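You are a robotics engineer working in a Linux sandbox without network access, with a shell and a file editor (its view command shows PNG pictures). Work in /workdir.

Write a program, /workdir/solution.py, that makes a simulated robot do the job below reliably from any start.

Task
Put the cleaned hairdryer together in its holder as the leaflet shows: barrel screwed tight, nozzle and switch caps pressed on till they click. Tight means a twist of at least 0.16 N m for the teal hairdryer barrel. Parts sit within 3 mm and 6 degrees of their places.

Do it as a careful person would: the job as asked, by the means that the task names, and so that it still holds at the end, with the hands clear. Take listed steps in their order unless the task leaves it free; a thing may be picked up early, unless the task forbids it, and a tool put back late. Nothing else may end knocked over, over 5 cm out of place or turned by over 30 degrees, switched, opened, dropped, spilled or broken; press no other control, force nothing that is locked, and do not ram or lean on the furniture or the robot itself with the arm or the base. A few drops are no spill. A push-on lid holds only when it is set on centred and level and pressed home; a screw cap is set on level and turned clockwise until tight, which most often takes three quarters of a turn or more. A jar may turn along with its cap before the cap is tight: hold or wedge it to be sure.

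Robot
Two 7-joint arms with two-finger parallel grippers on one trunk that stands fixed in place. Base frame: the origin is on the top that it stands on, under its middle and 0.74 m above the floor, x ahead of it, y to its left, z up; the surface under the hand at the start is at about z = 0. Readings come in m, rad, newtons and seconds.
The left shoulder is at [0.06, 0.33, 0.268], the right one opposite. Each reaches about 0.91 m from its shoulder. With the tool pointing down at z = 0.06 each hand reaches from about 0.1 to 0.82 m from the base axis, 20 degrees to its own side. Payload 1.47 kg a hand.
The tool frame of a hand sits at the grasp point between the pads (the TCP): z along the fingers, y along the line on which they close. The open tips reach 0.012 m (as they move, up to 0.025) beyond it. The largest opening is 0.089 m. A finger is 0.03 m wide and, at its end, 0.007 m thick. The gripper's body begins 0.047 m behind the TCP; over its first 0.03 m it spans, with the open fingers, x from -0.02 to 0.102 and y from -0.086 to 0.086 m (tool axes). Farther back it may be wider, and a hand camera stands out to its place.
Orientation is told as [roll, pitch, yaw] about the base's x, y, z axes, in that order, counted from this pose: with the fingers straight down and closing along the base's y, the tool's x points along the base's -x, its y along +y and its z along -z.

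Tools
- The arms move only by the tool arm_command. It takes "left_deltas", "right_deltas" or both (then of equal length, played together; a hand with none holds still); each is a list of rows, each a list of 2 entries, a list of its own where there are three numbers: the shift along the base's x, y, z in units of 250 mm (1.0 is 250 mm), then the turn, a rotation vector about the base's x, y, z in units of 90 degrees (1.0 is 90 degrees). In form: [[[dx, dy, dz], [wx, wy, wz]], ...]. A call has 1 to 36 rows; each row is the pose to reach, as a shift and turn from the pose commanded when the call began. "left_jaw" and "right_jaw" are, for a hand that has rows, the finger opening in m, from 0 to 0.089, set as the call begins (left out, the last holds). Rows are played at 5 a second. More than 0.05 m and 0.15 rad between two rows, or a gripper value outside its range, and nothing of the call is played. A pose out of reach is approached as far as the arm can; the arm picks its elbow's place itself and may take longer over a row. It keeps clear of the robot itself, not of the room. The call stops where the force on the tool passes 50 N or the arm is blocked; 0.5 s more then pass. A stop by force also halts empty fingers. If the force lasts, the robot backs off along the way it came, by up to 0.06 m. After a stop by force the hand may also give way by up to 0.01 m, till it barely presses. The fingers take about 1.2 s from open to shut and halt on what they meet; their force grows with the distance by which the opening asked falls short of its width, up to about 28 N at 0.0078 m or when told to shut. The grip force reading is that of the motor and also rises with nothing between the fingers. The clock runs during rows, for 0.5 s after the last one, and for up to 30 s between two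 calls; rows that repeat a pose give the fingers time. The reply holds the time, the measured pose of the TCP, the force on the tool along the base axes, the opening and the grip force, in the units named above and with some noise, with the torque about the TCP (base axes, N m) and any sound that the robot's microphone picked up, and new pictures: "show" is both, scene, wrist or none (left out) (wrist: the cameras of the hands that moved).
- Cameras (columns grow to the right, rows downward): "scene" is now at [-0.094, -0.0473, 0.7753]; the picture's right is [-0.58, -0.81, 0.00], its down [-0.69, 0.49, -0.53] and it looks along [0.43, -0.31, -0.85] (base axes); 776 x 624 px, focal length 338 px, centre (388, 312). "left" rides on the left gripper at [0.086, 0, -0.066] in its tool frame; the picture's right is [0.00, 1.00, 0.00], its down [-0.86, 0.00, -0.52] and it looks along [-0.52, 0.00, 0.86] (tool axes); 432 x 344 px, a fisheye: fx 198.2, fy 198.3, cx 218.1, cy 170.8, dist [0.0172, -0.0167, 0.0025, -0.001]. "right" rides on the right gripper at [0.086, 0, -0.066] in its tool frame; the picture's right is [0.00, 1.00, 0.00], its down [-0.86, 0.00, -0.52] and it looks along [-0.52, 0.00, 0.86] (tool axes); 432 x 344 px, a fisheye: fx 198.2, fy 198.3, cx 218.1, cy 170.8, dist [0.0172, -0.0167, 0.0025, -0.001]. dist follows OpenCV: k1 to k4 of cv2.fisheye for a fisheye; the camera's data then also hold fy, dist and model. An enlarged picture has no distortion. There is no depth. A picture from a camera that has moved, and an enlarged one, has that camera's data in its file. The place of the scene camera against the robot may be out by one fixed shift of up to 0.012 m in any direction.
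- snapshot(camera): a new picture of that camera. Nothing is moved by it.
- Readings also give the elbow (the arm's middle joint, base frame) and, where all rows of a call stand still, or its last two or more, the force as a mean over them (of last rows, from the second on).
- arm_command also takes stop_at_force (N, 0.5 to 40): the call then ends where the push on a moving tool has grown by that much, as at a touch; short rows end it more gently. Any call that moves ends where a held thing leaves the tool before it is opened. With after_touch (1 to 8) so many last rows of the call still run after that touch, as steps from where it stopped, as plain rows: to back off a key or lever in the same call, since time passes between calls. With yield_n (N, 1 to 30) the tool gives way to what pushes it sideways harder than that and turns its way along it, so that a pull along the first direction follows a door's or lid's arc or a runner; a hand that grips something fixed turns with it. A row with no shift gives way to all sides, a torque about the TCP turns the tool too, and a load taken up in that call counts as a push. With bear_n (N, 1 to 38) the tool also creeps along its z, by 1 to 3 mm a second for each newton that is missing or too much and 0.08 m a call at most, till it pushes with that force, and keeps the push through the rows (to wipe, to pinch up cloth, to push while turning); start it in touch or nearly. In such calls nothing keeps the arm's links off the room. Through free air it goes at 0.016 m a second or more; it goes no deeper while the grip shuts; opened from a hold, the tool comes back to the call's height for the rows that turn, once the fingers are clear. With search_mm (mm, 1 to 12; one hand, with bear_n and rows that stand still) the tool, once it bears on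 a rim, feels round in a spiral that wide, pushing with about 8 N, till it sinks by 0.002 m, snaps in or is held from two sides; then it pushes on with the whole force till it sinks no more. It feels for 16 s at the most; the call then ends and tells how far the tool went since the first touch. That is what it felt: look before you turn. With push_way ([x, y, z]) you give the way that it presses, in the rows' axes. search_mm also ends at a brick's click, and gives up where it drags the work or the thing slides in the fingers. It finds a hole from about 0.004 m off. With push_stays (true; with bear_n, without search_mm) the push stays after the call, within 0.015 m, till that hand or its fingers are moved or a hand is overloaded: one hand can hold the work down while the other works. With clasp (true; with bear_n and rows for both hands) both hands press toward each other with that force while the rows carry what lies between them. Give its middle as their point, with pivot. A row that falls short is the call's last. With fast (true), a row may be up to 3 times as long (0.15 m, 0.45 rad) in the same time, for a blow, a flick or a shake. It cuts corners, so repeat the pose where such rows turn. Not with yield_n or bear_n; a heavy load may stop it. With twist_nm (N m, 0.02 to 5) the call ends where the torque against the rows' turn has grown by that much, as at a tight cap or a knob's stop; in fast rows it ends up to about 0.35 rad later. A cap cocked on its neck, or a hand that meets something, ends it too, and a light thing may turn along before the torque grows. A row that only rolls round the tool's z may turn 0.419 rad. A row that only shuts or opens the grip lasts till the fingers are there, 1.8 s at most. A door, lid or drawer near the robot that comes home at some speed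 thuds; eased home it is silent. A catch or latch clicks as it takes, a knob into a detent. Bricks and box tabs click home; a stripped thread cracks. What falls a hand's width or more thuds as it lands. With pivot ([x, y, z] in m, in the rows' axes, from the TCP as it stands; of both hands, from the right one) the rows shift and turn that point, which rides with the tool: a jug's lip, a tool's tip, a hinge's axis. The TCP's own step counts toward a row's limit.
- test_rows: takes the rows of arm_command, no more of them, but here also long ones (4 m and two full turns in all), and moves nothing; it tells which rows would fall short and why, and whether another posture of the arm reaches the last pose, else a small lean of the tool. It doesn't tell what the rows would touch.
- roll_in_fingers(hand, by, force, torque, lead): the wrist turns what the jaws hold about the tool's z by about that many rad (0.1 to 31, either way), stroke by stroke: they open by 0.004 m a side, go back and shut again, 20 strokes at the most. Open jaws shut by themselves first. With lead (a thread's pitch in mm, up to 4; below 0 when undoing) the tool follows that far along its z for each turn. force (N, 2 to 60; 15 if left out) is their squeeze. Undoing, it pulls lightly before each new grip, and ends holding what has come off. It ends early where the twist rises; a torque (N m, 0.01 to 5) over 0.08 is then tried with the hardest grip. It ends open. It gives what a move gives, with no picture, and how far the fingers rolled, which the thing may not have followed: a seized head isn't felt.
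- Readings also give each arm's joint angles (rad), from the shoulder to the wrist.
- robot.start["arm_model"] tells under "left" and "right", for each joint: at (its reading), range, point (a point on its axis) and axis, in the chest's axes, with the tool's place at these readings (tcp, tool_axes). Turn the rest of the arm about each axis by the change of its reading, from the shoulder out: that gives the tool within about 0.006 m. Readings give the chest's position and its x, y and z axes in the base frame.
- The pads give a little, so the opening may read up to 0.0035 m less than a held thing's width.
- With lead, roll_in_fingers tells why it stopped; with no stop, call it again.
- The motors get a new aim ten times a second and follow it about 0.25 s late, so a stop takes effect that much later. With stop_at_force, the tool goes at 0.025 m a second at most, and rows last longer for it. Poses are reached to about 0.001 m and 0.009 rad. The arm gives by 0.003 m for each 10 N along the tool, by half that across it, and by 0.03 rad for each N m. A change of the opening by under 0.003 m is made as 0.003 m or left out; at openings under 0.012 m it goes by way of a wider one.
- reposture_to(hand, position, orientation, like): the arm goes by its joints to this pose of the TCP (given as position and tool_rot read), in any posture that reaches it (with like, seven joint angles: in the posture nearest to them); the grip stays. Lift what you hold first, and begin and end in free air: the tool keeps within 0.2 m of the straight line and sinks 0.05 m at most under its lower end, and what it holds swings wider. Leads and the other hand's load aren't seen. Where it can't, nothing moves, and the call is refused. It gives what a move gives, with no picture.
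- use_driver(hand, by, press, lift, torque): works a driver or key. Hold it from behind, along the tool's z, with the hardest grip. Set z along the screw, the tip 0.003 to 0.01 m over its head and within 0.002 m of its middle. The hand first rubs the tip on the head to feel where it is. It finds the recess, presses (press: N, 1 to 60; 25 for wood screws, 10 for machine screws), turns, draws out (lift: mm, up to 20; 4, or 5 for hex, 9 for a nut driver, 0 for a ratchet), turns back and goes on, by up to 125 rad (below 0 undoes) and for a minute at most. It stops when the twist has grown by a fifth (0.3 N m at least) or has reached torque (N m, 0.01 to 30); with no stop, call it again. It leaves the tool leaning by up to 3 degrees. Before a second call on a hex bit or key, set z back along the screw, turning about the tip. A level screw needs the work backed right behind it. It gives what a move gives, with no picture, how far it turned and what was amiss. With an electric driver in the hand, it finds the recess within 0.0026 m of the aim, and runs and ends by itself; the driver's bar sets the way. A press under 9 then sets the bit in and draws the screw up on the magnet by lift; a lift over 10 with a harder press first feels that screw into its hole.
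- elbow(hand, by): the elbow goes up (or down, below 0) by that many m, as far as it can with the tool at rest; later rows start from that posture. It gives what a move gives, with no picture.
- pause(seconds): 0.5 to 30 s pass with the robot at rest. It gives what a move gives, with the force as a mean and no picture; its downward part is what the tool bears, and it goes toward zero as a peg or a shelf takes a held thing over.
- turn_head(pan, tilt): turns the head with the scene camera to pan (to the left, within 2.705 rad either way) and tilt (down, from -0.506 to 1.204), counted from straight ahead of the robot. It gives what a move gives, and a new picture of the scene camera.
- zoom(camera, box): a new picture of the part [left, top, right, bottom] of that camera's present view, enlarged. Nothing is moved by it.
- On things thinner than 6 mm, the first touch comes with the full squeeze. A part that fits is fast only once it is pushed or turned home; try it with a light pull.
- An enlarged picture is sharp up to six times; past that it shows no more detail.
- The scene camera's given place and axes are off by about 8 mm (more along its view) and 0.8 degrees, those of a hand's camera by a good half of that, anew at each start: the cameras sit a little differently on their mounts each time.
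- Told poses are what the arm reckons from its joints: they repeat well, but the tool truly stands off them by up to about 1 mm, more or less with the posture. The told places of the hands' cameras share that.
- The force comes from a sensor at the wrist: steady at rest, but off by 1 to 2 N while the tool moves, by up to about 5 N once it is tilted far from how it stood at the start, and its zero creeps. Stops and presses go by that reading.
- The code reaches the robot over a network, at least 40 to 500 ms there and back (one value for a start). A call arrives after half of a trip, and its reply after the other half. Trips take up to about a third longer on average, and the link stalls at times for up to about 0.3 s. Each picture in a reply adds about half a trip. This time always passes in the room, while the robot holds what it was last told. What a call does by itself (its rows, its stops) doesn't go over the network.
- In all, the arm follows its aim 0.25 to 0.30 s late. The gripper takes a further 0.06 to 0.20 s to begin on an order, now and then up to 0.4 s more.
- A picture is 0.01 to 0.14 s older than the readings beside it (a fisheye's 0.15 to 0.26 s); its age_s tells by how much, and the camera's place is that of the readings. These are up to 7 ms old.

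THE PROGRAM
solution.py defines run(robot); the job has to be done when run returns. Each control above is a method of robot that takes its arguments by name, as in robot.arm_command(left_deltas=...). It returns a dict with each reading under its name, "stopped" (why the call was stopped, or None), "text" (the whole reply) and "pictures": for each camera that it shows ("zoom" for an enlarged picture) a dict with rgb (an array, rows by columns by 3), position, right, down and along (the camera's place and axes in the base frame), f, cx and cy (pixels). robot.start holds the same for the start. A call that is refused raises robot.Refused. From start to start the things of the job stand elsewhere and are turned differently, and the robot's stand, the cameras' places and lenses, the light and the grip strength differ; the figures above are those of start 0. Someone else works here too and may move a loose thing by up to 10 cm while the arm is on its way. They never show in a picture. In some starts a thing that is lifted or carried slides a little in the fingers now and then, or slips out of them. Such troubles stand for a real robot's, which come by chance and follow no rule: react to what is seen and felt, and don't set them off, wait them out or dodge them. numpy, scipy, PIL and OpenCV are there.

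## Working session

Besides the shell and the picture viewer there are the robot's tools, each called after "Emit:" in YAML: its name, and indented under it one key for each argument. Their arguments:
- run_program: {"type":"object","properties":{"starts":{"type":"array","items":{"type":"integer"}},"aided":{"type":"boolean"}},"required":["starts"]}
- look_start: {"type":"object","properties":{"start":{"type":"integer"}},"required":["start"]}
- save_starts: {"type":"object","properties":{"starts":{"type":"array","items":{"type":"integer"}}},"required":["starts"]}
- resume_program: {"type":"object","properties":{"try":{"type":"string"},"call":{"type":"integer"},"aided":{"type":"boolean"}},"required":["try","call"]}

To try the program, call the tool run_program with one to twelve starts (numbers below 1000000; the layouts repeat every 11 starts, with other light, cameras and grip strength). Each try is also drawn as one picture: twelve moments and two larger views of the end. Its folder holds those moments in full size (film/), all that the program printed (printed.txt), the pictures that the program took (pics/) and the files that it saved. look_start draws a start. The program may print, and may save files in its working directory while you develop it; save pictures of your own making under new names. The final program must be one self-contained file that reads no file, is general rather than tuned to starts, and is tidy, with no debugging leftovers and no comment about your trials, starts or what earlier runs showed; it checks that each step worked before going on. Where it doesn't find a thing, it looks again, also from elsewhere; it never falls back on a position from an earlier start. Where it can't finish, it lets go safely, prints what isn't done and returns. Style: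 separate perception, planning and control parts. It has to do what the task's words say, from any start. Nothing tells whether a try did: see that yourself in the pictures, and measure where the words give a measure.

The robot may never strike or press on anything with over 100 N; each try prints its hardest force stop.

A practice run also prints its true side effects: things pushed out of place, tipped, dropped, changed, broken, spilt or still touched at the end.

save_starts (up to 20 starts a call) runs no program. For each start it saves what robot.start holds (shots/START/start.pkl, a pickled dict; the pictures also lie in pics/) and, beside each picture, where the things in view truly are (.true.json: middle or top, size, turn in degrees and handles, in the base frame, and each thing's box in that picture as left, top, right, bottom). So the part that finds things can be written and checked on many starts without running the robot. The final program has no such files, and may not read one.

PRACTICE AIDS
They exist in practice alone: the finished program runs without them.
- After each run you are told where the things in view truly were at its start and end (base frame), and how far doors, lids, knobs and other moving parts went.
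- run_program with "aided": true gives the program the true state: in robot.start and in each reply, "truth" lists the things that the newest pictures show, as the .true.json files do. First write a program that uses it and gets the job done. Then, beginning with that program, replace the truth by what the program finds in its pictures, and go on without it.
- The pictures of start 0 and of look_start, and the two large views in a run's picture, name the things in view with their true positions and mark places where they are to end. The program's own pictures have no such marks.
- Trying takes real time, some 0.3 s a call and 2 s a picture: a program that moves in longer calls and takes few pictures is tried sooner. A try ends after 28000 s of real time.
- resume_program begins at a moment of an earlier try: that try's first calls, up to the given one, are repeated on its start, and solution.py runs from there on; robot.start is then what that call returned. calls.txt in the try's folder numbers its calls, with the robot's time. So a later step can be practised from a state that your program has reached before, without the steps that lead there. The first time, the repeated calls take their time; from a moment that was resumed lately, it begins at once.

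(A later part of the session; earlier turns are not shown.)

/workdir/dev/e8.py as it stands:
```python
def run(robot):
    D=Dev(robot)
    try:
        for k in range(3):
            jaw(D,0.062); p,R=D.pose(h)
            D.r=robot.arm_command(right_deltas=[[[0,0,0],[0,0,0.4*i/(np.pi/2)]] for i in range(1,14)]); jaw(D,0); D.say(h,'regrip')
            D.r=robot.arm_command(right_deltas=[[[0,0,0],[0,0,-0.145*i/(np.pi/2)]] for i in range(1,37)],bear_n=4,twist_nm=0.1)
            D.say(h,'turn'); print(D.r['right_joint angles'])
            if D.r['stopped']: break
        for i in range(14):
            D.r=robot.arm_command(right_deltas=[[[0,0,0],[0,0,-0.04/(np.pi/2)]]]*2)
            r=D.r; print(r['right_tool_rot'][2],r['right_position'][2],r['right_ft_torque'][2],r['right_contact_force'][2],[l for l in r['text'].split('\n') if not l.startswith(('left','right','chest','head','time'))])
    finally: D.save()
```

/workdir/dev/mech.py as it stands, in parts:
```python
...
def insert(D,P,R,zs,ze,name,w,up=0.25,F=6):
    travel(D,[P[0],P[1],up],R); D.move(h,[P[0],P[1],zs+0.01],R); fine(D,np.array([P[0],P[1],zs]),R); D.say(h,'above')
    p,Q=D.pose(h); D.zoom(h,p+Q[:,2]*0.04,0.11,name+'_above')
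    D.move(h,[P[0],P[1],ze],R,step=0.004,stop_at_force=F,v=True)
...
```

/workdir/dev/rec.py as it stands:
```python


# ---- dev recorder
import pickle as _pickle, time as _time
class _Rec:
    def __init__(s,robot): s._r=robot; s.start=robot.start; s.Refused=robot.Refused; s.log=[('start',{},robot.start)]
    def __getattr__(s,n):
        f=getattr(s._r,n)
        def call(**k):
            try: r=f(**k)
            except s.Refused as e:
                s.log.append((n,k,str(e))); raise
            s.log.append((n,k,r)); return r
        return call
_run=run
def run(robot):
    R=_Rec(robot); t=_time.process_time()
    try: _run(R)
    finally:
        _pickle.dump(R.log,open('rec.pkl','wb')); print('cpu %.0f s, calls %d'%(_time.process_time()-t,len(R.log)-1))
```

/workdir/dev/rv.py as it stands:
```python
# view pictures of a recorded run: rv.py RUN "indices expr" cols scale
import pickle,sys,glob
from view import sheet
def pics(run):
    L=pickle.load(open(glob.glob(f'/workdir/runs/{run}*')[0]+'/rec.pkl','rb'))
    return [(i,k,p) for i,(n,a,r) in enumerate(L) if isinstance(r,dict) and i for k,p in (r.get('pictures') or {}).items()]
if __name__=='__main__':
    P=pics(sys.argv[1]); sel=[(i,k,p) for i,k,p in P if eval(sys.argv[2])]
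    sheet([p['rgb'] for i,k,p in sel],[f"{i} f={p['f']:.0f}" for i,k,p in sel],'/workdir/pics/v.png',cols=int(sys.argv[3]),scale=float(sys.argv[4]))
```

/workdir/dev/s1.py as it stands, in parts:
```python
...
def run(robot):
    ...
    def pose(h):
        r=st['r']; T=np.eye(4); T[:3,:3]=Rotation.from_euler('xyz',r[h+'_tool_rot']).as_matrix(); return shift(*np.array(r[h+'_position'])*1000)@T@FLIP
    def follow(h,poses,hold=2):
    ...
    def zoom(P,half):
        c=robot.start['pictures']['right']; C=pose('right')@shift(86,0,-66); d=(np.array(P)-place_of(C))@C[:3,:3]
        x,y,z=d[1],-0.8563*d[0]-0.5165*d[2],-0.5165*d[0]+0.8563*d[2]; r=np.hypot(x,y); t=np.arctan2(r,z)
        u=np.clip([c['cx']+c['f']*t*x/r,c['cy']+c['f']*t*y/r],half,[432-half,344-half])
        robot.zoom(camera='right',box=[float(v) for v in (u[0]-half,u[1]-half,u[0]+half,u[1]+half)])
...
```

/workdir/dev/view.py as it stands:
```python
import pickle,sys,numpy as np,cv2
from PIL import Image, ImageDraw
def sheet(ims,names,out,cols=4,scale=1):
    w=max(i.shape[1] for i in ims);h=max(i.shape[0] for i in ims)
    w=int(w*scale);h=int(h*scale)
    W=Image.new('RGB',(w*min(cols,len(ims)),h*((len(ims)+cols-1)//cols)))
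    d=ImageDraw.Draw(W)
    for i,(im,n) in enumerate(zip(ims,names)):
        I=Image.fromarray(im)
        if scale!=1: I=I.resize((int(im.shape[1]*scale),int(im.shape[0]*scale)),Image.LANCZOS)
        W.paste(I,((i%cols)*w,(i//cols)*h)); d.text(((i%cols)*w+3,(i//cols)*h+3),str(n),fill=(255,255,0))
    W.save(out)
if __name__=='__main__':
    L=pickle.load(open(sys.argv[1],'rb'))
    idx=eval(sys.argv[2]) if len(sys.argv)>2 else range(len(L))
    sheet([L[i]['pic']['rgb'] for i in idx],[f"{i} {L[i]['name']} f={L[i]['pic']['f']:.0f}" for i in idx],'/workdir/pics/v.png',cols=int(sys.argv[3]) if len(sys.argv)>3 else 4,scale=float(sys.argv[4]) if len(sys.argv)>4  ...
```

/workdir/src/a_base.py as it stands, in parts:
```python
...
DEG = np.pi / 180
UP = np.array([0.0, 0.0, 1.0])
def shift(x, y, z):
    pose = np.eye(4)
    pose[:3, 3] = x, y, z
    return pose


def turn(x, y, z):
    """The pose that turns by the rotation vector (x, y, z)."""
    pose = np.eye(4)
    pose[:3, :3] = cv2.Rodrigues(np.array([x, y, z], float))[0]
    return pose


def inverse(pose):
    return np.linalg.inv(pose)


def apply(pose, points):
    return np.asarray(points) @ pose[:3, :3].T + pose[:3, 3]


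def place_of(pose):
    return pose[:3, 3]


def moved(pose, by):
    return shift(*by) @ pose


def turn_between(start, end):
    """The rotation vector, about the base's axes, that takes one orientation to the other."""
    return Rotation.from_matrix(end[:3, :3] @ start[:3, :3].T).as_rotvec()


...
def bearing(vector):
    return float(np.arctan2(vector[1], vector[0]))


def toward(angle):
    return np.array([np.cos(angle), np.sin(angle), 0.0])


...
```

View /workdir/pics/v.png

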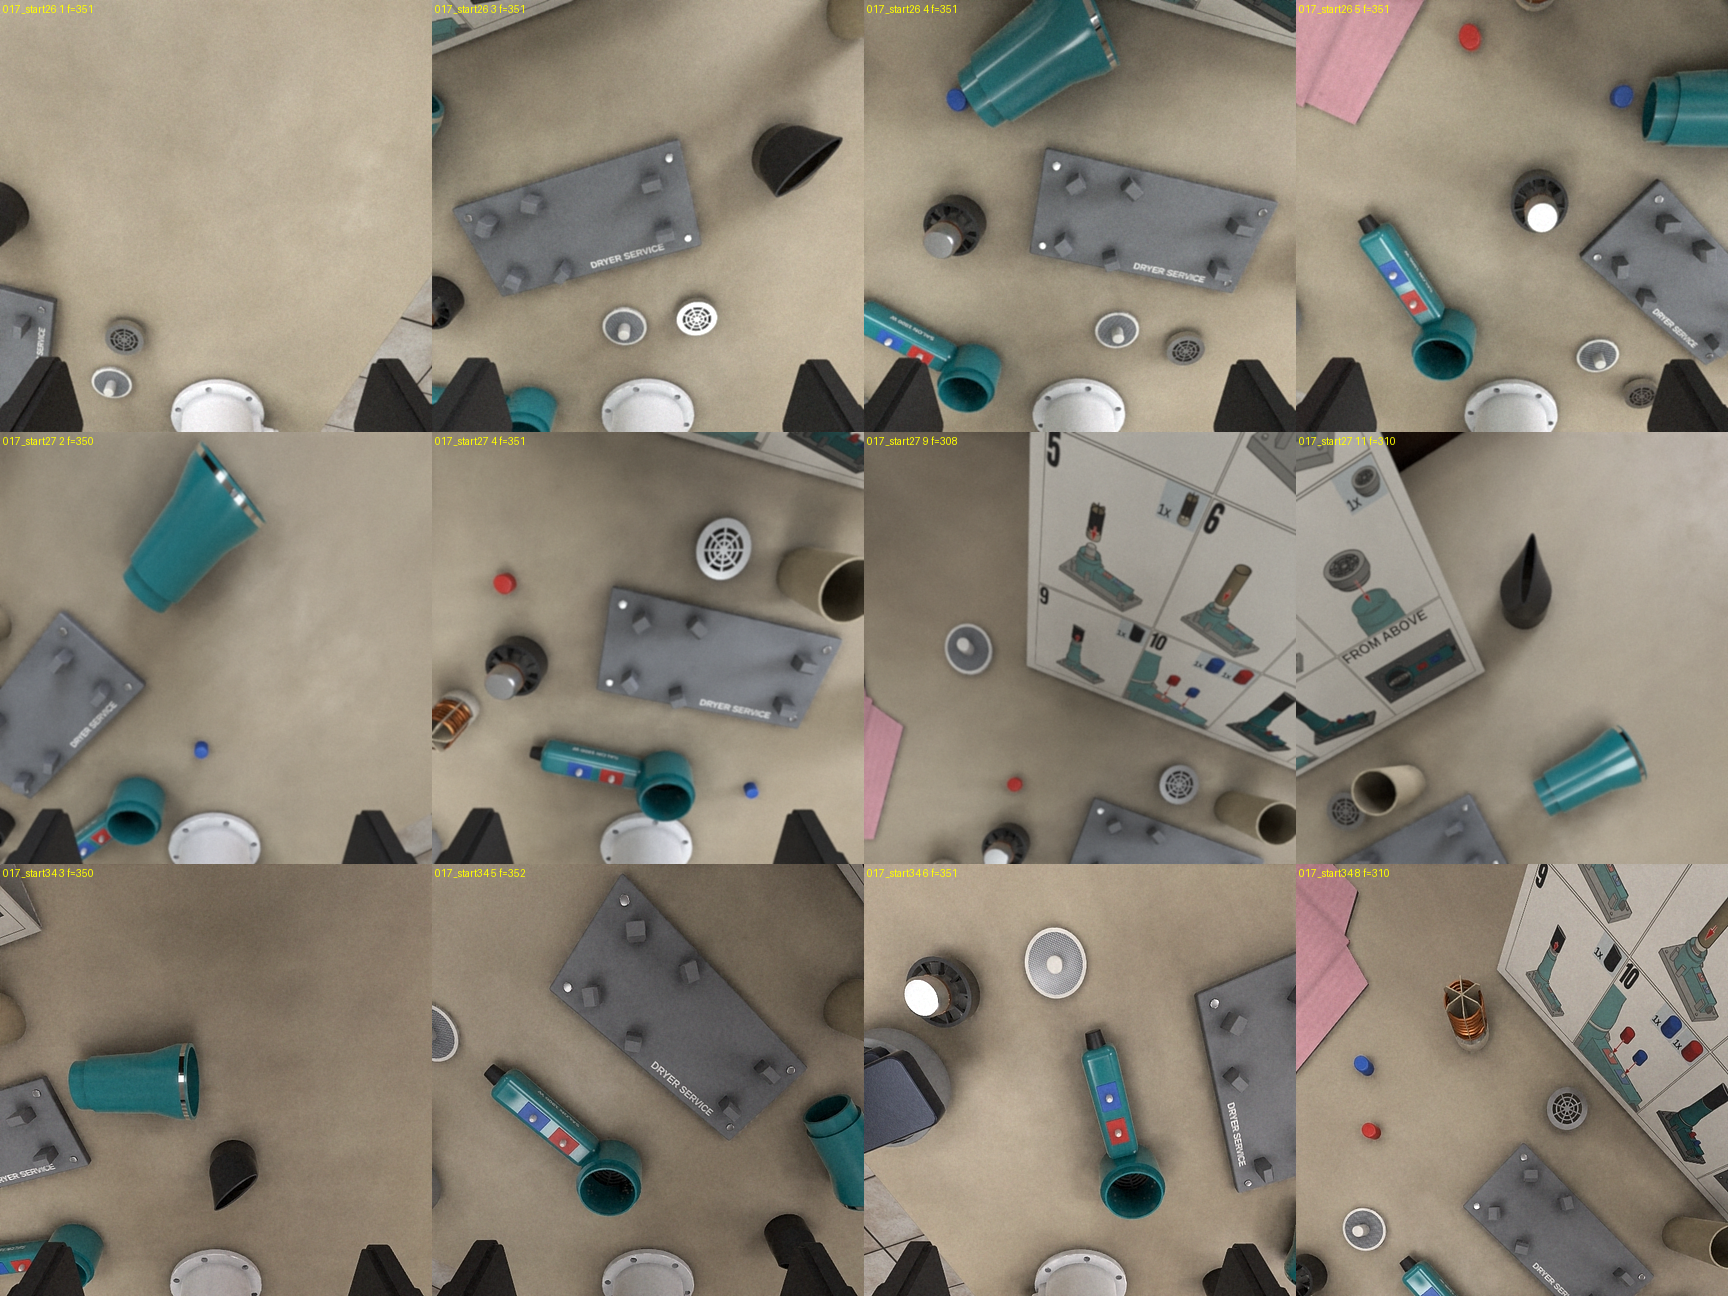

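```bash
cd /workdir
cd src; cat > b_shapes.py <<'EOF'
# ======================================================================================================================
# Models of the things
# ======================================================================================================================

SAMPLING = 3.5  # between the samples on a model's edges


def unit(vectors):
    return vectors / np.maximum(np.linalg.norm(vectors, axis=-1, keepdims=True), 1e-9)


def edge_samples(starts, ends, left, right, sharp):
    """Rows of (point, direction, normal of either face, is it sharp) along straight edges."""
    starts, ends, left, right = (np.reshape(a, (-1, 3)) for a in np.broadcast_arrays(starts, ends, left, right))
    count = max(1, round(np.linalg.norm(ends - starts, axis=1).mean() / SAMPLING))
    rest = np.c_[unit(ends - starts), left, right, np.full(len(starts), float(sharp))]
    return np.vstack([np.c_[starts + (ends - starts) * (i + 0.5) / count, rest] for i in range(count)])


def drawn(corners, normal=UP):
    """Edge samples of a line that is drawn on a flat face."""
    return np.vstack([edge_samples(np.array(a, float), np.array(b, float), normal, normal, True)
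                      for a, b in zip(corners, corners[1:])])


def rectangle(x, y, z, length, width):
    return drawn([(x + a * length / 2, y + b * width / 2, z) for a, b in ((1, 1), (-1, 1), (-1, -1), (1, -1), (1, 1))])


def circle(radius, z, count=12, x=0.0, y=0.0):
    return np.array([toward(a) * radius + (x, y, z) for a in np.linspace(0, 2 * np.pi, count, endpoint=False)])


class Turned:
    """A solid round about z. Its profile of (radius, z, is it a sharp edge) runs up the outside and then inward.

    `squash` lists (z, ratio) where the section is narrower in y; a `power` above 2 squares the section off.
    """

    def __init__(self, profile, at=None, squash=((0, 1),), power=2):
        self.profile, self.squash, self.power = np.array(profile, float), np.array(squash, float).T, power
        self.at = np.eye(4) if at is None else at
        self.outside = self.profile[:np.argmax(self.profile[:, 1]) + 1]

    def contains(self, points, slack):
        x, y, z = np.moveaxis(apply(inverse(self.at), points), -1, 0)
        radii, heights = self.outside[:, 0], self.outside[:, 1]
        reach = (np.abs(x) ** self.power + np.abs(y / np.interp(z, *self.squash)) ** self.power) ** (1 / self.power)
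        return (reach < np.interp(z, heights, radii) + slack) & (z > heights[0] - slack) & (z < heights[-1] + slack)

    def edges(self):
        count = 4 * max(6, round(self.profile[:, 0].max() * np.pi / 2 / SAMPLING))
        angle = np.linspace(0, 2 * np.pi, count, endpoint=False)

        def rings(angles):
            x, y = np.cos(angles), np.sin(angles)
            scale = (np.abs(x) ** self.power + np.abs(y) ** self.power) ** (-1 / self.power)
            rows = [(0, self.profile[0, 1], 0), *self.profile, (0, self.profile[-1, 1], 0)]
            return apply(self.at, [np.c_[r * scale * x, r * scale * y * np.interp(z, *self.squash), z + 0 * x]
                                   for r, z, _ in rows])

        ring = rings(angle)
        around = rings(angle + 1e-3) - rings(angle - 1e-3)
        normal = unit(np.cross(around[1:] + around[:-1], ring[1:] - ring[:-1]))
        before, after = unit(normal + np.roll(normal, 1, 1)), unit(normal + np.roll(normal, -1, 1))
        rims = [np.c_[ring[i], unit(around[i]), normal[i - 1], normal[i], np.full(count, sharp)]
                for i, sharp in enumerate(self.profile[:, 2], 1)]
        walls = [edge_samples(ring[i], ring[i + 1], before[i], after[i], False) for i in range(len(ring) - 1)]
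        return np.vstack(rims + walls)


class Block:
    """A box between two corners."""

    def __init__(self, low, high, at=None, sharp=True):
        self.low, self.high, self.sharp = np.minimum(low, high), np.maximum(low, high), sharp
        self.at = np.eye(4) if at is None else at

    def contains(self, points, slack):
        local = apply(inverse(self.at), points)
        return np.all((local > self.low - slack) & (local < self.high + slack), axis=-1)

    def edges(self):
        rows = []
        for along, one, other in ((0, 1, 2), (1, 2, 0), (2, 0, 1)):
            for a, b in ((1, 1), (1, -1), (-1, 1), (-1, -1)):
                ends = np.array([self.low, self.high], float)
                ends[:, one], ends[:, other] = ends[int(a > 0), one], ends[int(b > 0), other]
                rows.append(edge_samples(*apply(self.at, ends), a * self.at[:3, one], b * self.at[:3, other], self.sharp))
        return np.vstack(rows)


@dataclass(eq=False)
class Shape:
    """What a thing is made of and looks like, in its own frame: z up from the middle of its foot."""
    name: str
    solids: list
    lines: list = field(default_factory=list)  # edges that are not those of its solids
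    colours: dict = field(default_factory=dict)  # colour: points on the surface that have it
    extras: list = field(default_factory=list)  # solids whose edges are too faint to measure by
    period: float = 0.0  # the turn about z after which it looks the same; 0 for a round thing

    @cached_property
    def edges(self):
        return np.vstack([solid.edges() for solid in self.solids] + self.lines)

    @cached_property
    def points(self):
        """Points all over its surface."""
        points = np.vstack([solid.edges()[:, :3] for solid in self.solids + self.extras])
        return points[np.unique(np.round(points / 3), axis=0, return_index=True)[1]]

    @cached_property
    def middle(self):
        return (self.points.min(0) + self.points.max(0)) / 2

    @cached_property
    def radius(self):
        return float(np.linalg.norm(self.points - self.middle, axis=1).max())

    @cached_property
    def height(self):
        return float(max(solid.edges()[:, 2].max() for solid in self.solids))

    def contains(self, points, slack=0.0):
        inside = np.zeros(len(points), bool)
        near = np.linalg.norm(points - self.middle, axis=1) < self.radius + abs(slack) + SAMPLING
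        if near.any():
            inside[near] = np.any([solid.contains(points[near], slack) for solid in self.solids + self.extras], axis=0)
        return inside


@dataclass(eq=False)
class Body:
    """A shape at a pose."""
    shape: Shape
    pose: np.ndarray

    @property
    def place(self):
        return place_of(self.pose)

    @property
    def middle(self):
        return apply(self.pose, self.shape.middle)

    @property
    def points(self):
        return apply(self.pose, self.shape.points)

    def contains(self, points, slack=0.0):
        return self.shape.contains(apply(inverse(self.pose), points), slack)


def wall(radius, low, high, count=12):
    return np.vstack([circle(radius, z, count) for z in np.linspace(low, high, 3)])


def patch(x, y, z, length, width):
    return np.array([(x + a * length / 2, y + b * width / 2, z) for a in (-1, 0, 1) for b in (-1, 1)])


STEM_X = {"red": 62.2, "blue": 98.2}  # the switches on the housing's handle
PATCH_Z = 29.7
PLATE_Z = 12.0
ALONG_X = turn(0, np.pi / 2, 0)

HOLDER = Shape(
    "holder", [Block((-58.6, -49, 0), (159.4, 49, PLATE_Z))],
    lines=[drawn([*ring, ring[0]]) for x in (-48.6, 149.4) for y in (-38, 38) for ring in [circle(4, 13, 8, x, y)]],
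    extras=[Block((34, -7, PLATE_Z), (46, 7, 34), turn(0, 0, a * DEG)) for a in (60, -60, 135, -135)]
    + [Block((122, side * 18, PLATE_Z), (136, side * 30, 34)) for side in (1, -1)],
    colours={"grey": np.vstack([patch(x, 0, PLATE_Z, 50, w) for x in (-20, 50, 120) for w in (20, 84)])},
    period=2 * np.pi)

HOUSING = Shape(
    "housing",
    [Turned([(32, 0, 0), (32, 44, 1), (28.5, 44, 0), (28.5, 53.8, 1), (27.5, 53.8, 1), (27.5, 45, 0)]),
     Turned([(14.7, 28, 0), (14.7, 143, 0)], shift(0, 0, 14.7) @ ALONG_X, squash=((0, 1.09),), power=6)],
    lines=[rectangle(x, 0, PATCH_Z, 26, 18) for x in STEM_X.values()],
    extras=[Turned([(9, 143, 0), (8, 156, 0)], shift(0, 0, 14.7) @ ALONG_X)]
    + [Turned([(3, PATCH_Z, 0), (3, 37, 0)], shift(x, 0, 0)) for x in STEM_X.values()],
    colours={"teal": np.vstack([wall(32, 10, 38, 8), patch(127, 0, PATCH_Z, 16, 20)]),
             **{colour: patch(x, 0, PATCH_Z, 20, 13) for colour, x in STEM_X.items()}},
    period=2 * np.pi)

FILTER = Shape(
    "filter",
    [Turned([(25.5, 0, 0), (25.5, 3.7, 1), (22.6, 3.7, 1), (6.5, 3.7, 1), (6.5, 19.5, 0), (5.5, 21, 0)])],
    colours={"pale": np.vstack([circle(24, 3.7), circle(2, 21, 4)]), "grey": circle(16, 3.7)})

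MOTOR = Shape(
    "motor", [Turned([(25.4, 0, 0), (25.4, 28, 1), (23, 28, 1), (13.6, 28, 0), (13.6, 62, 0), (11, 65, 1)])],
    colours={"black": np.vstack([wall(25.4, 6, 22), circle(24, 28)]), "steel": circle(6, 65)})

COIL = Shape(
    "coil", [Turned([(18.3, 0, 0), (18.3, 16, 1), (17.8, 17, 0), (17.8, 60, 0), (16, 61, 0)])],
    lines=[drawn([toward(a) * 3 + UP * 67.7, toward(a) * 16 + UP * 67.7]) for a in np.arange(6) * 60 * DEG],
    extras=[Turned([(18, 60, 0), (16, 67.7, 0)])],
    colours={"copper": wall(17.8, 26, 54)}, period=60 * DEG)

SLEEVE = Shape(
    "sleeve", [Turned([(21.1, 0, 0), (21.1, 91, 1), (19.4, 91, 1), (19.4, 85, 0)])],
    colours={"beige": wall(21.1, 20, 75)})

BARREL = Shape(
    "barrel",
    [Turned([(32, 0, 1), (32.2, 2, 0), (32.4, 6.5, 1), (32.7, 12, 0), (31.7, 19, 0), (29.9, 26, 0), (27.9, 32, 0),
             (26.3, 40, 0), (26.1, 50, 0), (25.4, 70, 0), (25.1, 89.5, 1), (22.2, 89.5, 0), (22.2, 104.7, 1),
             (19.5, 104.7, 1), (19.5, 98, 0)])],
    colours={"teal": np.vstack([circle(r, z) for r, z in ((31.7, 19), (26.3, 40), (25.4, 70), (22.2, 98))])})

GRILLE = Shape(
    "grille", [Turned([(18.5, 0, 0), (18.5, 6, 0), (22.1, 6, 0), (22.1, 15.5, 1), (15.9, 15.5, 1), (15.9, 12, 0)])],
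    colours={"steel": np.vstack([circle(19, 15.5), circle(1, 15.5, 3)])})

NOZZLE = Shape(
    "nozzle", [Turned([(26, 0, 0), (26, 25.7, 0), (29, 62, 1), (27, 62.01, 1), (27, 60, 0)],
                      squash=((25.7, 1), (62, 0.224), (62.01, 0.17)))],
    colours={"black": np.vstack([wall(26, 5, 24), circle(1, 45) * (27.6, 15.5, 1)])}, period=np.pi)

CAPS = {colour: Shape(colour + " cap", [Turned([(8, 0, 0), (8, 12.5, 0), (7, 14, 0)])],
                      colours={colour: np.vstack([circle(4, 14, 6), circle(8, 7, 8)])}) for colour in STEM_X}

PARTS = [HOUSING, FILTER, MOTOR, COIL, SLEEVE, BARREL, GRILLE, NOZZLE, *CAPS.values()]

FULLY_OPEN = 89.0


def fingertips(opening):
    """How far the fingertips reach beyond the tool's origin: they swing on links as the gripper shuts."""
    return 12 + 55 * (np.sqrt(1 - (0.644 - (FULLY_OPEN - opening) / 110) ** 2) - 0.765)


@lru_cache(maxsize=256)
def gripper(opening):
    """The gripper, its camera and the wrist in the tool's frame, for an opening in whole mm."""
    tip, half = fingertips(opening), opening / 2
    fingers = [Block((-x, side * half, near), (x, side * min(half + y, 86), far)) for side in (1, -1)
               for x, y, near, far in ((15, 7, tip, tip - 42), (8, 13, tip - 9, tip - 42), (14, 18, tip - 42, -32),
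                                       (14, 34, -30, -45), (14, 45, -42, -70))]
    return Shape("gripper", fingers + [
        Block((-23, -52, -47), (23, 52, -80)), Block((-38, -52, -78), (38, 52, -165)),
        Block((-58, -25, -85), (-33, 25, -128)), Block((70, -22, -72), (103, 22, -105)),
        Turned([(50, -290, 0), (50, -200, 0), (40, -195, 0), (40, -160, 0)])])


EOF
cat > c_vision.py <<'EOF'
# ======================================================================================================================
# Perception
# ======================================================================================================================

DIRECTIONS = 8  # edge directions that are told apart in a search


class Mount:
    """How the hand's camera truly sits against its told pose."""

    def __init__(self):
        self.error = np.eye(4)


class View:
    """A picture of the hand's camera, with the gripper as it stood in it."""

    def __init__(self, picture, mount, hand):
        self.rgb, self.mount, self.hand = picture["rgb"], mount, hand
        self.focus = np.array([picture["f"], picture.get("fy", picture["f"])])
        self.centre = np.array([picture["cx"], picture["cy"]])
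        self.fisheye = picture["dist"] if picture.get("model") == "fisheye" else None
        self.told = shift(*np.array(picture["position"]) * 1000)
        self.told[:3, :3] = Rotation.from_matrix(np.c_[picture["right"], picture["down"], picture["along"]]).as_matrix()

    @property
    def pose(self):
        return self.told @ self.mount.error

    @property
    def eye(self):
        return place_of(self.pose)

    def pixels(self, local):
        """Where points in the camera's frame show."""
        if self.fisheye is None:
            return self.centre + self.focus * local[..., :2] / np.maximum(local[..., 2:], 1e-3)
        off = np.linalg.norm(local[..., :2], axis=-1, keepdims=True) + 1e-9
        angle = np.arctan2(off, local[..., 2:])
        bent = angle * (1 + sum(k * angle ** (2 * i) for i, k in enumerate(self.fisheye, 1)))
        return self.centre + self.focus * bent * local[..., :2] / off

    def project(self, points):
        return self.pixels(apply(inverse(self.pose), points))

    def rays(self, pixels):
        """The directions, in the base frame, in which these pixels look."""
        flat = (np.asarray(pixels, float) - self.centre) / self.focus
        return unit(np.c_[flat, np.ones(len(flat))] @ self.pose[:3, :3].T)

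    def frames(self, pixels, border=4):
        return np.all((pixels > border) & (pixels < np.array(self.rgb.shape[1::-1]) - 1 - border), axis=-1)

    def grain(self, place):
        """The size of a pixel at this place."""
        return max(apply(inverse(self.pose), place)[2], 1.0) / self.focus[0]

    def coarser(self, factor):
        """The same view with pixels about that many times as large."""
        size = round(self.rgb.shape[1] / factor)
        if size >= self.rgb.shape[1]:
            return self
        scale = size / self.rgb.shape[1]
        small = object.__new__(View)
        small.mount, small.hand, small.fisheye, small.told = self.mount, self.hand, self.fisheye, self.told
        small.rgb = cv2.resize(self.rgb, None, fx=scale, fy=scale, interpolation=cv2.INTER_AREA)
        small.focus, small.centre = self.focus * scale, (self.centre + 0.5) * scale - 0.5
        return small

    @cached_property
    def tones(self):
        """The picture on a scale on which a contrast counts alike in light and shade."""
        return cv2.GaussianBlur(np.log(self.rgb.astype(np.float32) + 50), (0, 0), 0.8)

    @cached_property
    def clear(self):
        """The pixels that the gripper does not cover."""
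        mask = np.ones(self.rgb.shape[:2], np.uint8)
        for solid in self.hand.shape.solids:
            local = apply(inverse(self.pose) @ self.hand.pose, solid.edges()[:, :3])
            local = local[local[:, 2] > 20]
            if len(local) > 2:
                cv2.fillConvexPoly(mask, cv2.convexHull(np.round(self.pixels(local)).astype(np.int32)), 0)
        return cv2.erode(mask, np.ones((7, 7), np.uint8), borderValue=0).astype(bool)

    @cached_property
    def edge_maps(self):
        """For each direction, how much more like an edge than their surroundings the pixels look."""
        tones = cv2.GaussianBlur(self.tones, (0, 0), 0.7)
        dx, dy = cv2.Sobel(tones, -1, 1, 0) / 8, cv2.Sobel(tones, -1, 0, 1) / 8
        slopes = np.array([np.linalg.norm(dx * np.sin(a) - dy * np.cos(a), axis=2)
                           for a in np.arange(DIRECTIONS, dtype=np.float32) * np.float32(np.pi / DIRECTIONS)])
        maps = np.clip((slopes - 1.5 * np.roll(slopes, DIRECTIONS // 2, 0) - 0.006) / 0.025, 0, 1)
        maps = np.array([cv2.dilate(m, np.ones((3, 3), np.uint8)) for m in maps])
        return maps - cv2.blur(maps.mean(0), (21, 21))

    @cached_property
    def colour_maps(self):
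        """For each colour of the models, how well the pixels match it. The table sets the white balance."""
        red, green, blue = np.moveaxis(np.log(cv2.GaussianBlur(self.rgb.astype(np.float32), (0, 0), 1.2) + 8), 2, 0)
        warm, cool, light = red - green, blue - green, np.maximum(np.maximum(red, green), blue)
        table = (warm > 0) & (warm < 0.25) & (cool > -0.35) & (cool < -0.08) & (light > 4.2)
        usual = [np.median(c[table]) for c in (warm, cool, light)] if table.mean() > 0.05 else (0.1, -0.18, 5.0)
        warm, cool, light = warm - usual[0], cool - usual[1], light - usual[2]

        def above(value, low, high):
            return np.clip((value - low) / (high - low), 0, 1)

        plain = above(np.hypot(warm + 0.08, cool - 0.17), 0.35, 0.2)
        return {"teal": above(warm, -0.2, -0.45) * above(cool, 0.55, 0.35),
                "red": above(warm, 0.35, 0.7) * above(cool, -0.2, 0),
                "blue": above(cool, 0.4, 0.65),
                "copper": above(warm, 0.08, 0.3) * above(cool, -0.1, -0.3),
                "black": above(light, -0.4, -0.8) * plain,
                "grey": above(cool, 0.04, 0.12) * above(light, -1.3, -0.9) * plain,
                "steel": above(cool, -0.05, 0.07) * above(light, -1.2, -0.8) * plain,
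                "pale": above(cool, 0, 0.08) * above(light, -0.35, -0.05) * plain,
                "beige": above(cool, 0.1, 0.02) * above(np.hypot(warm, cool + 0.08), 0.4, 0.25)}


def in_sight(points, eye, bodies):
    """Which of the points no body hides from the eye."""
    seen = np.ones(len(points), bool)
    rays = unit(eye - points)
    for body in bodies:
        to_middle = body.middle - points
        along = (to_middle * rays).sum(1)
        half = np.sqrt(np.maximum(body.shape.radius ** 2 - (to_middle ** 2).sum(1) + along ** 2, 0))
        first, last = np.maximum(along - half, 1.5), np.minimum(along + half, np.linalg.norm(eye - points, axis=1) - 20)
        ask = seen & (last > first)
        if ask.any():
            steps = np.linspace(first[ask], last[ask], int((last - first)[ask].max() / 3) + 2).T
            probes = points[ask, None] + rays[ask, None] * steps[..., None]
            seen[ask] = ~body.contains(probes.reshape(-1, 3), -0.4).reshape(steps.shape).any(1)
    return seen


def outline(body, eye, others=(), most=None):
    """The points and directions of the edges that a body shows to the eye."""
    rows = body.shape.edges
    sight = apply(inverse(body.pose), eye) - rows[:, :3]
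    left, right = (rows[:, 6:9] * sight).sum(1) > 0, (rows[:, 9:12] * sight).sum(1) > 0
    rows = rows[(left != right) | (left & (rows[:, 12] > 0))]
    if most:
        rows = rows[::len(rows) // most + 1]
    points, ways = apply(body.pose, rows[:, :3]), rows[:, 3:6] @ body.pose[:3, :3].T
    seen = in_sight(points, eye, [body, *others])
    return points[seen], ways[seen]


def likeness(body, view, offsets, others=()):
    """How well the view shows the body moved by each offset (0 to about 1); nan where it can't be seen."""
    back = inverse(view.pose)
    shifts = (np.asarray(offsets) @ back[:3, :3].T).astype(np.float32)[:, None]
    height, width = view.clear.shape

    def look_up(points, maps, layers=0):
        pixels = view.pixels(apply(back, points).astype(np.float32) + shifts)
        column, row = (np.clip(pixels[..., i] + 0.5, 0, size - 1).astype(int) for i, size in enumerate((width, height)))
        usable = view.clear[row, column]
        return (maps[layers, row, column] * usable).sum(1), usable.sum(1)

    points, ways = outline(body, view.eye, others, most=130)
    if len(points) < 10:
        return np.full(len(shifts), np.nan)
    across = view.project(points + ways) - view.project(points)
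    layers = np.round(np.arctan2(across[:, 1], across[:, 0]) * DIRECTIONS / np.pi).astype(int) % DIRECTIONS
    found, count = look_up(points, view.edge_maps, layers)
    matches = []
    for colour, spots in body.shape.colours.items():
        spots = apply(body.pose, spots)
        spots = spots[in_sight(spots, view.eye, [body, *others])]
        if len(spots):
            total, used = look_up(spots, view.colour_maps[colour][None])
            matches.append((total + 0.05) / (used + 0.1))
    colour = np.mean(matches, axis=0) if matches else 0.5
    score = found / np.maximum(count, 1) * (0.2 + 0.8 * colour) / 0.7
    return np.where(count > 0.7 * len(points), score, np.nan)


def nearest_edges(view, pixels, normals, reach):
    """How far along its normal, within `reach` pixels, an edge lies from each pixel, and how clear it is."""
    steps = np.arange(-reach - 1, reach + 1.01, 0.5)
    profile = 0
    for aside in (-2, 0, 2):
        at = (pixels + aside * normals[:, ::-1] * (-1, 1))[:, None] + steps[:, None] * normals[:, None]
        profile = profile + cv2.remap(view.tones, at.astype(np.float32), None, cv2.INTER_CUBIC,
                                      borderMode=cv2.BORDER_REPLICATE) / 3
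    slope = np.linalg.norm(profile[:, 2:] - profile[:, :-2], axis=2)
    peak = (slope[:, 1:-1] >= slope[:, :-2]) & (slope[:, 1:-1] > slope[:, 2:])
    merit = peak * np.clip(slope[:, 1:-1] - 0.01, 0, 0.08) * np.exp(-(steps[2:-2] / reach) ** 2)
    rows, best = np.arange(len(pixels)), merit.argmax(1) + 1
    before, top, after = slope[rows, best - 1], slope[rows, best], slope[rows, best + 1]
    offset = steps[best + 1] + 0.25 * (before - after) / np.minimum(before - 2 * top + after, -1e-9)
    return np.where(merit.any(1), offset, 0), np.clip((top - 0.01) / 0.04, 0, 1) * merit.any(1)


def nudge(step):
    """The pose of a small shift and turn, given as six numbers."""
    return shift(*step[:3]) @ turn(*step[3:])


def align(body, views, slack, about=None, others=(), reach=3.0, calibrate=False):
    """Moves the body till its edges lie on those in the views, and tells what share of them then does.

    `slack` tells how far it may shift along and turn about the axes of the frame `about`. With `calibrate`,
    the camera's mount is fitted as well. `reach` is how far off an edge may be at first.
    """
    about = shift(*body.place) if about is None else about
    slack = np.r_[slack, [8, 8, 8, 0.03, 0.03, 0.03] if calibrate else np.zeros(6)]
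    free, state = np.flatnonzero(slack), np.zeros(12)
    mount, first_pose, first_error = views[0].mount, body.pose, views[0].mount.error

    def settle(values):
        body.pose = about @ nudge(values[:6]) @ inverse(about) @ first_pose
        mount.error = first_error @ nudge(values[6:])

    for span in np.geomspace(reach, 0.5, 7):
        misses, weights, slopes, tolerances = [], [], [], []
        for view in views:
            points, ways = outline(body, view.eye, [view.hand, *others])
            pixels = view.project(points)
            keep = view.frames(pixels)
            if not keep.any():
                continue
            normals = unit((view.project(points + 0.1 * ways) - pixels)[keep, ::-1] * (-1, 1))
            local, pixels = apply(inverse(body.pose), points[keep]), pixels[keep]
            window = max(2.0, span / view.grain(body.middle))
            miss, weight = nearest_edges(view, pixels, normals, window)
            columns = []
            for i in free:
                settle(state + np.eye(12)[i] * slack[i] * 1e-3)
                columns.append(((view.project(apply(body.pose, local)) - pixels) * normals).sum(1) * 1e3)
            settle(state)
            misses.append(miss), weights.append(weight), slopes.append(np.array(columns).T)
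            tolerances.append(np.full(len(miss), window / 3))
        if not misses:
            return 0.0
        miss, weight, slope, tolerance = (np.concatenate(a) for a in (misses, weights, slopes, tolerances))
        step = np.zeros(len(free))
        for _ in range(6):
            trust = weight / (tolerance ** 2 + (miss - slope @ step) ** 2) / 10
            step = np.linalg.solve(slope.T * trust @ slope + np.eye(len(free)),
                                   slope.T @ (trust * miss) - state[free] / slack[free])
        state[free] += step * slack[free]
        settle(state)
    return float(np.mean(weight * (np.abs(miss - slope @ step) < 2 * tolerance)))


EOF
cat > ../dev/off.py <<'EOF'
# offline helpers: loads the src parts and recorded runs
import glob,pickle,sys,time,os
exec(''.join(open(f).read() for f in sorted(glob.glob('/workdir/src/[a-z]_*.py'))).join(['','']),globals()) if False else None
_src=''.join(open(f).read() for f in sorted(glob.glob('/workdir/src/[a-z]_*.py')))
open('/tmp/sol_lib.py','w').write(_src); sys.path.insert(0,'/tmp')
from sol_lib import *
from view import sheet
np.set_printoptions(precision=2,suppress=True,linewidth=170)
def tool_of(r,h='right'):
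    T=np.eye(4); T[:3,:3]=Rotation.from_euler('xyz',r[h+'_tool_rot']).as_matrix(); return shift(*np.array(r[h+'_position'])*1000)@T@turn(0,np.pi,0)
def load(run,mount=None):
    L=pickle.load(open(glob.glob(f'/workdir/runs/{run}*')[0]+'/rec.pkl','rb')); mount=mount or Mount(); V={}; truth={}
    for i,(n,a,r) in enumerate(L):
        if not isinstance(r,dict): continue
        if 'right_position' in r: hand=Body(gripper(round(r['right_grip_width']*1000)),tool_of(r))
        for t in r.get('truth') or []: truth.setdefault(t['name'],t)
        for k,p in (r.get('pictures') or {}).items():
            if i and k!='scene' and a.get('camera')!='scene': V[i]=View(p,mount,hand); V[i].truth=r.get('truth'); V[i].name=str(i)
    return L,V,truth
def load_old(run,mount,w=89):
    V={}
    for l in pickle.load(open(f'/workdir/runs/{run}/log.pkl','rb')):
        if l.get('pose') is None: continue
        T=shift(*l['pose'][0]*1000); T[:3,:3]=l['pose'][1]; v=View(l['pic'],mount,Body(gripper(w),T)); v.name=l['name']; v.truth=l.get('truth'); V[l['name']]=v
    return V
def true_body(shape,truth):
    truth=list(truth.values()) if isinstance(truth,dict) else truth
    key=shape.name.replace(' cap',' switch cap'); t=[t for t in truth if key in t['name']]
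    if not t: return None
    t=t[0]; c=np.array(t['centre'])*1000; T=shift(*c)@turn(0,0,t['yaw']*DEG)
    T=T@shift(-62 if shape is HOUSING else 0,0,-t['size'][2]*500)
    if abs(T[2,3])<1.2: T[2,3]=0
    b=Body(shape,T); b.tilt=t['tilt']; b.centre=c; return b
def overlay(view,bodies,scale=1,crop=None,others=()):
    im=cv2.resize(view.rgb,None,fx=scale,fy=scale,interpolation=cv2.INTER_CUBIC); us=[]
    for b in bodies:
        p,w=outline(b,view.eye,[view.hand,*others]); u=(view.project(p)+0.5)*scale-0.5; us.append(u)
        for a in u:
            if np.abs(a).max()<1e4: cv2.circle(im,(int(a[0]*16),int(a[1]*16)),14,(0,255,0),-1,cv2.LINE_AA,4)
    if crop:
        c=np.vstack(us); c=((c.min(0)+c.max(0))/2).astype(int); im=cv2.getRectSubPix(im,(crop,crop),(float(c[0]),float(c[1])))
    return im
EOF
sed -i '3d' ../dev/off.py
cd ../dev; cat > t1.py <<'EOF'
from off import *
M=Mount(); V=load_old('008_start1',M); print([n for n in V if n[-1]!='w'])
H=Body(HOLDER,shift(336,-92,0)@turn(0,0,-89*DEG)); vs=[v for n,v in V.items() if n.startswith('holder') and n[-1]!='w']
t=time.time(); q=align(H,vs,[10,10,0,0,0,0.1],reach=9,calibrate=True); print(q,time.time()-t,H.place,bearing(H.pose[:,0])/DEG,place_of(M.error),turn_between(np.eye(4),M.error)*1000)
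ims=[overlay(vs[0],[H])]; pickle.dump(M.error,open('M1.pkl','wb'))
truth={t['name']:t for v in V.values() for t in v.truth or []}
for S,key in ((HOUSING,'housing'),(FILTER,'filter'),(MOTOR,'motor'),(COIL,'coil'),(SLEEVE,'sleeve'),(GRILLE,'grille'),(NOZZLE,'nozzle'),(CAPS['red'],'cap')):
    vs=[v for n,v in V.items() if n.startswith(key) and n[-1]!='w']; B=true_body(S,truth); p0=B.place.copy()
    q=align(B,vs,[5,5,0,0,0,0.1 if S.period else 0]); print(S.name,len(S.edges),round(q,2),B.place-p0)
    out=[]
    for v in vs:
        b=Body(S,moved(B.pose,[1,-1,0])); q=align(b,[v],[5,5,0,0,0,0.1 if S.period else 0]); out.append('%.1f,%.1f(%.2f)'%(*(b.place-B.place)[:2],q))
    print('   ',' '.join(out)); ims.append(overlay(vs[-1],[B]))
sheet(ims,['']*9,'../pics/v.png',cols=3,scale=1.2)
EOF
python3 t1.py
```

```text
['holder0', 'holder1', 'holder2', 'holder3', 'holder4', 'holder5', 'holder6', 'holder7', 'housing0', 'housing1', 'housing2', 'housing3', 'housing4', 'housing5', 'housing7', 'nozzle0', 'nozzle1', 'nozzle2', 'nozzle4', 'nozzle5', 'nozzle7', 'barrel0', 'barrel1', 'barrel2', 'barrel3', 'barrel4', 'barrel5', 'barrel6', 'sleeve0', 'sleeve3', 'sleeve4', 'sleeve5', 'sleeve6', 'grille0', 'grille3', 'grille4', 'grille5', 'grille6', 'coil0', 'coil2', 'coil3', 'coil4', 'coil5', 'coil6', 'cap0', 'cap1', 'cap2', 'cap3', 'cap4', 'cap5', 'cap6', 'cap7', 'filter0', 'filter1', 'filter2', 'filter3', 'filter4', 'filter7', 'motor7']
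0.8539201617240906 1.09181547164917 [335.14 -89.83   0.  ] -90.36722245484248 [4.99 1.62 2.69] [ 9.98  3.37 10.12]
housing 3772 0.68 [-0.38  1.14  0.  ]
    0.6,0.9(0.66) -0.3,-0.0(0.72) -0.2,-0.2(0.70) 0.7,-0.5(0.81) 0.2,-0.7(0.63) 0.4,-0.3(0.66) -0.3,1.0(0.70)
filter 1232 0.58 [-0.07 -1.02  0.  ]
    0.1,0.9(0.57) -1.3,0.6(0.83) -0.2,-0.2(0.98) 0.4,-0.1(0.95) 1.1,0.1(0.97) 0.5,-0.2(0.51)
motor 1716 0.67 [-2.04 -0.71  0.  ]
    -0.0,-0.0(0.67)
coil 1112 0.53 [-0.16 -0.03  0.  ]
    -0.1,1.2(0.72) -1.1,-0.8(0.80) -0.3,-1.0(0.81) 0.5,-1.1(0.84) 1.3,-0.1(0.74) -0.5,0.0(0.84)
sleeve 1620 0.5 [-0.06 -0.68  0.  ]
    0.5,2.1(0.86) -0.0,-0.3(0.49) -1.0,-1.5(0.87) 1.0,-0.9(0.90) -0.2,0.0(0.72)
grille 1000 0.53 [ 0.57 -0.07  0.  ]
    1.0,-0.3(0.25) -0.4,0.4(0.91) -0.1,-1.2(0.87) 0.2,0.0(0.91) -0.2,-0.2(0.84)
nozzle 1924 0.47 [-0.6   0.58  0.  ]
    2.2,0.3(0.83) 0.7,1.4(0.81) -0.3,-0.0(0.80) -0.9,-1.4(0.77) 1.1,-1.6(0.80) -0.1,0.4(0.84)
red cap 288 0.68 [-0.12 -0.25  0.  ]
    -0.1,1.4(1.00) -0.8,0.1(1.00) -0.6,-0.5(0.97) 0.4,-0.4(1.00) 0.1,-0.8(1.00) 1.1,0.5(1.00) 0.1,0.1(1.00) -0.1,-0.2(1.00)
```

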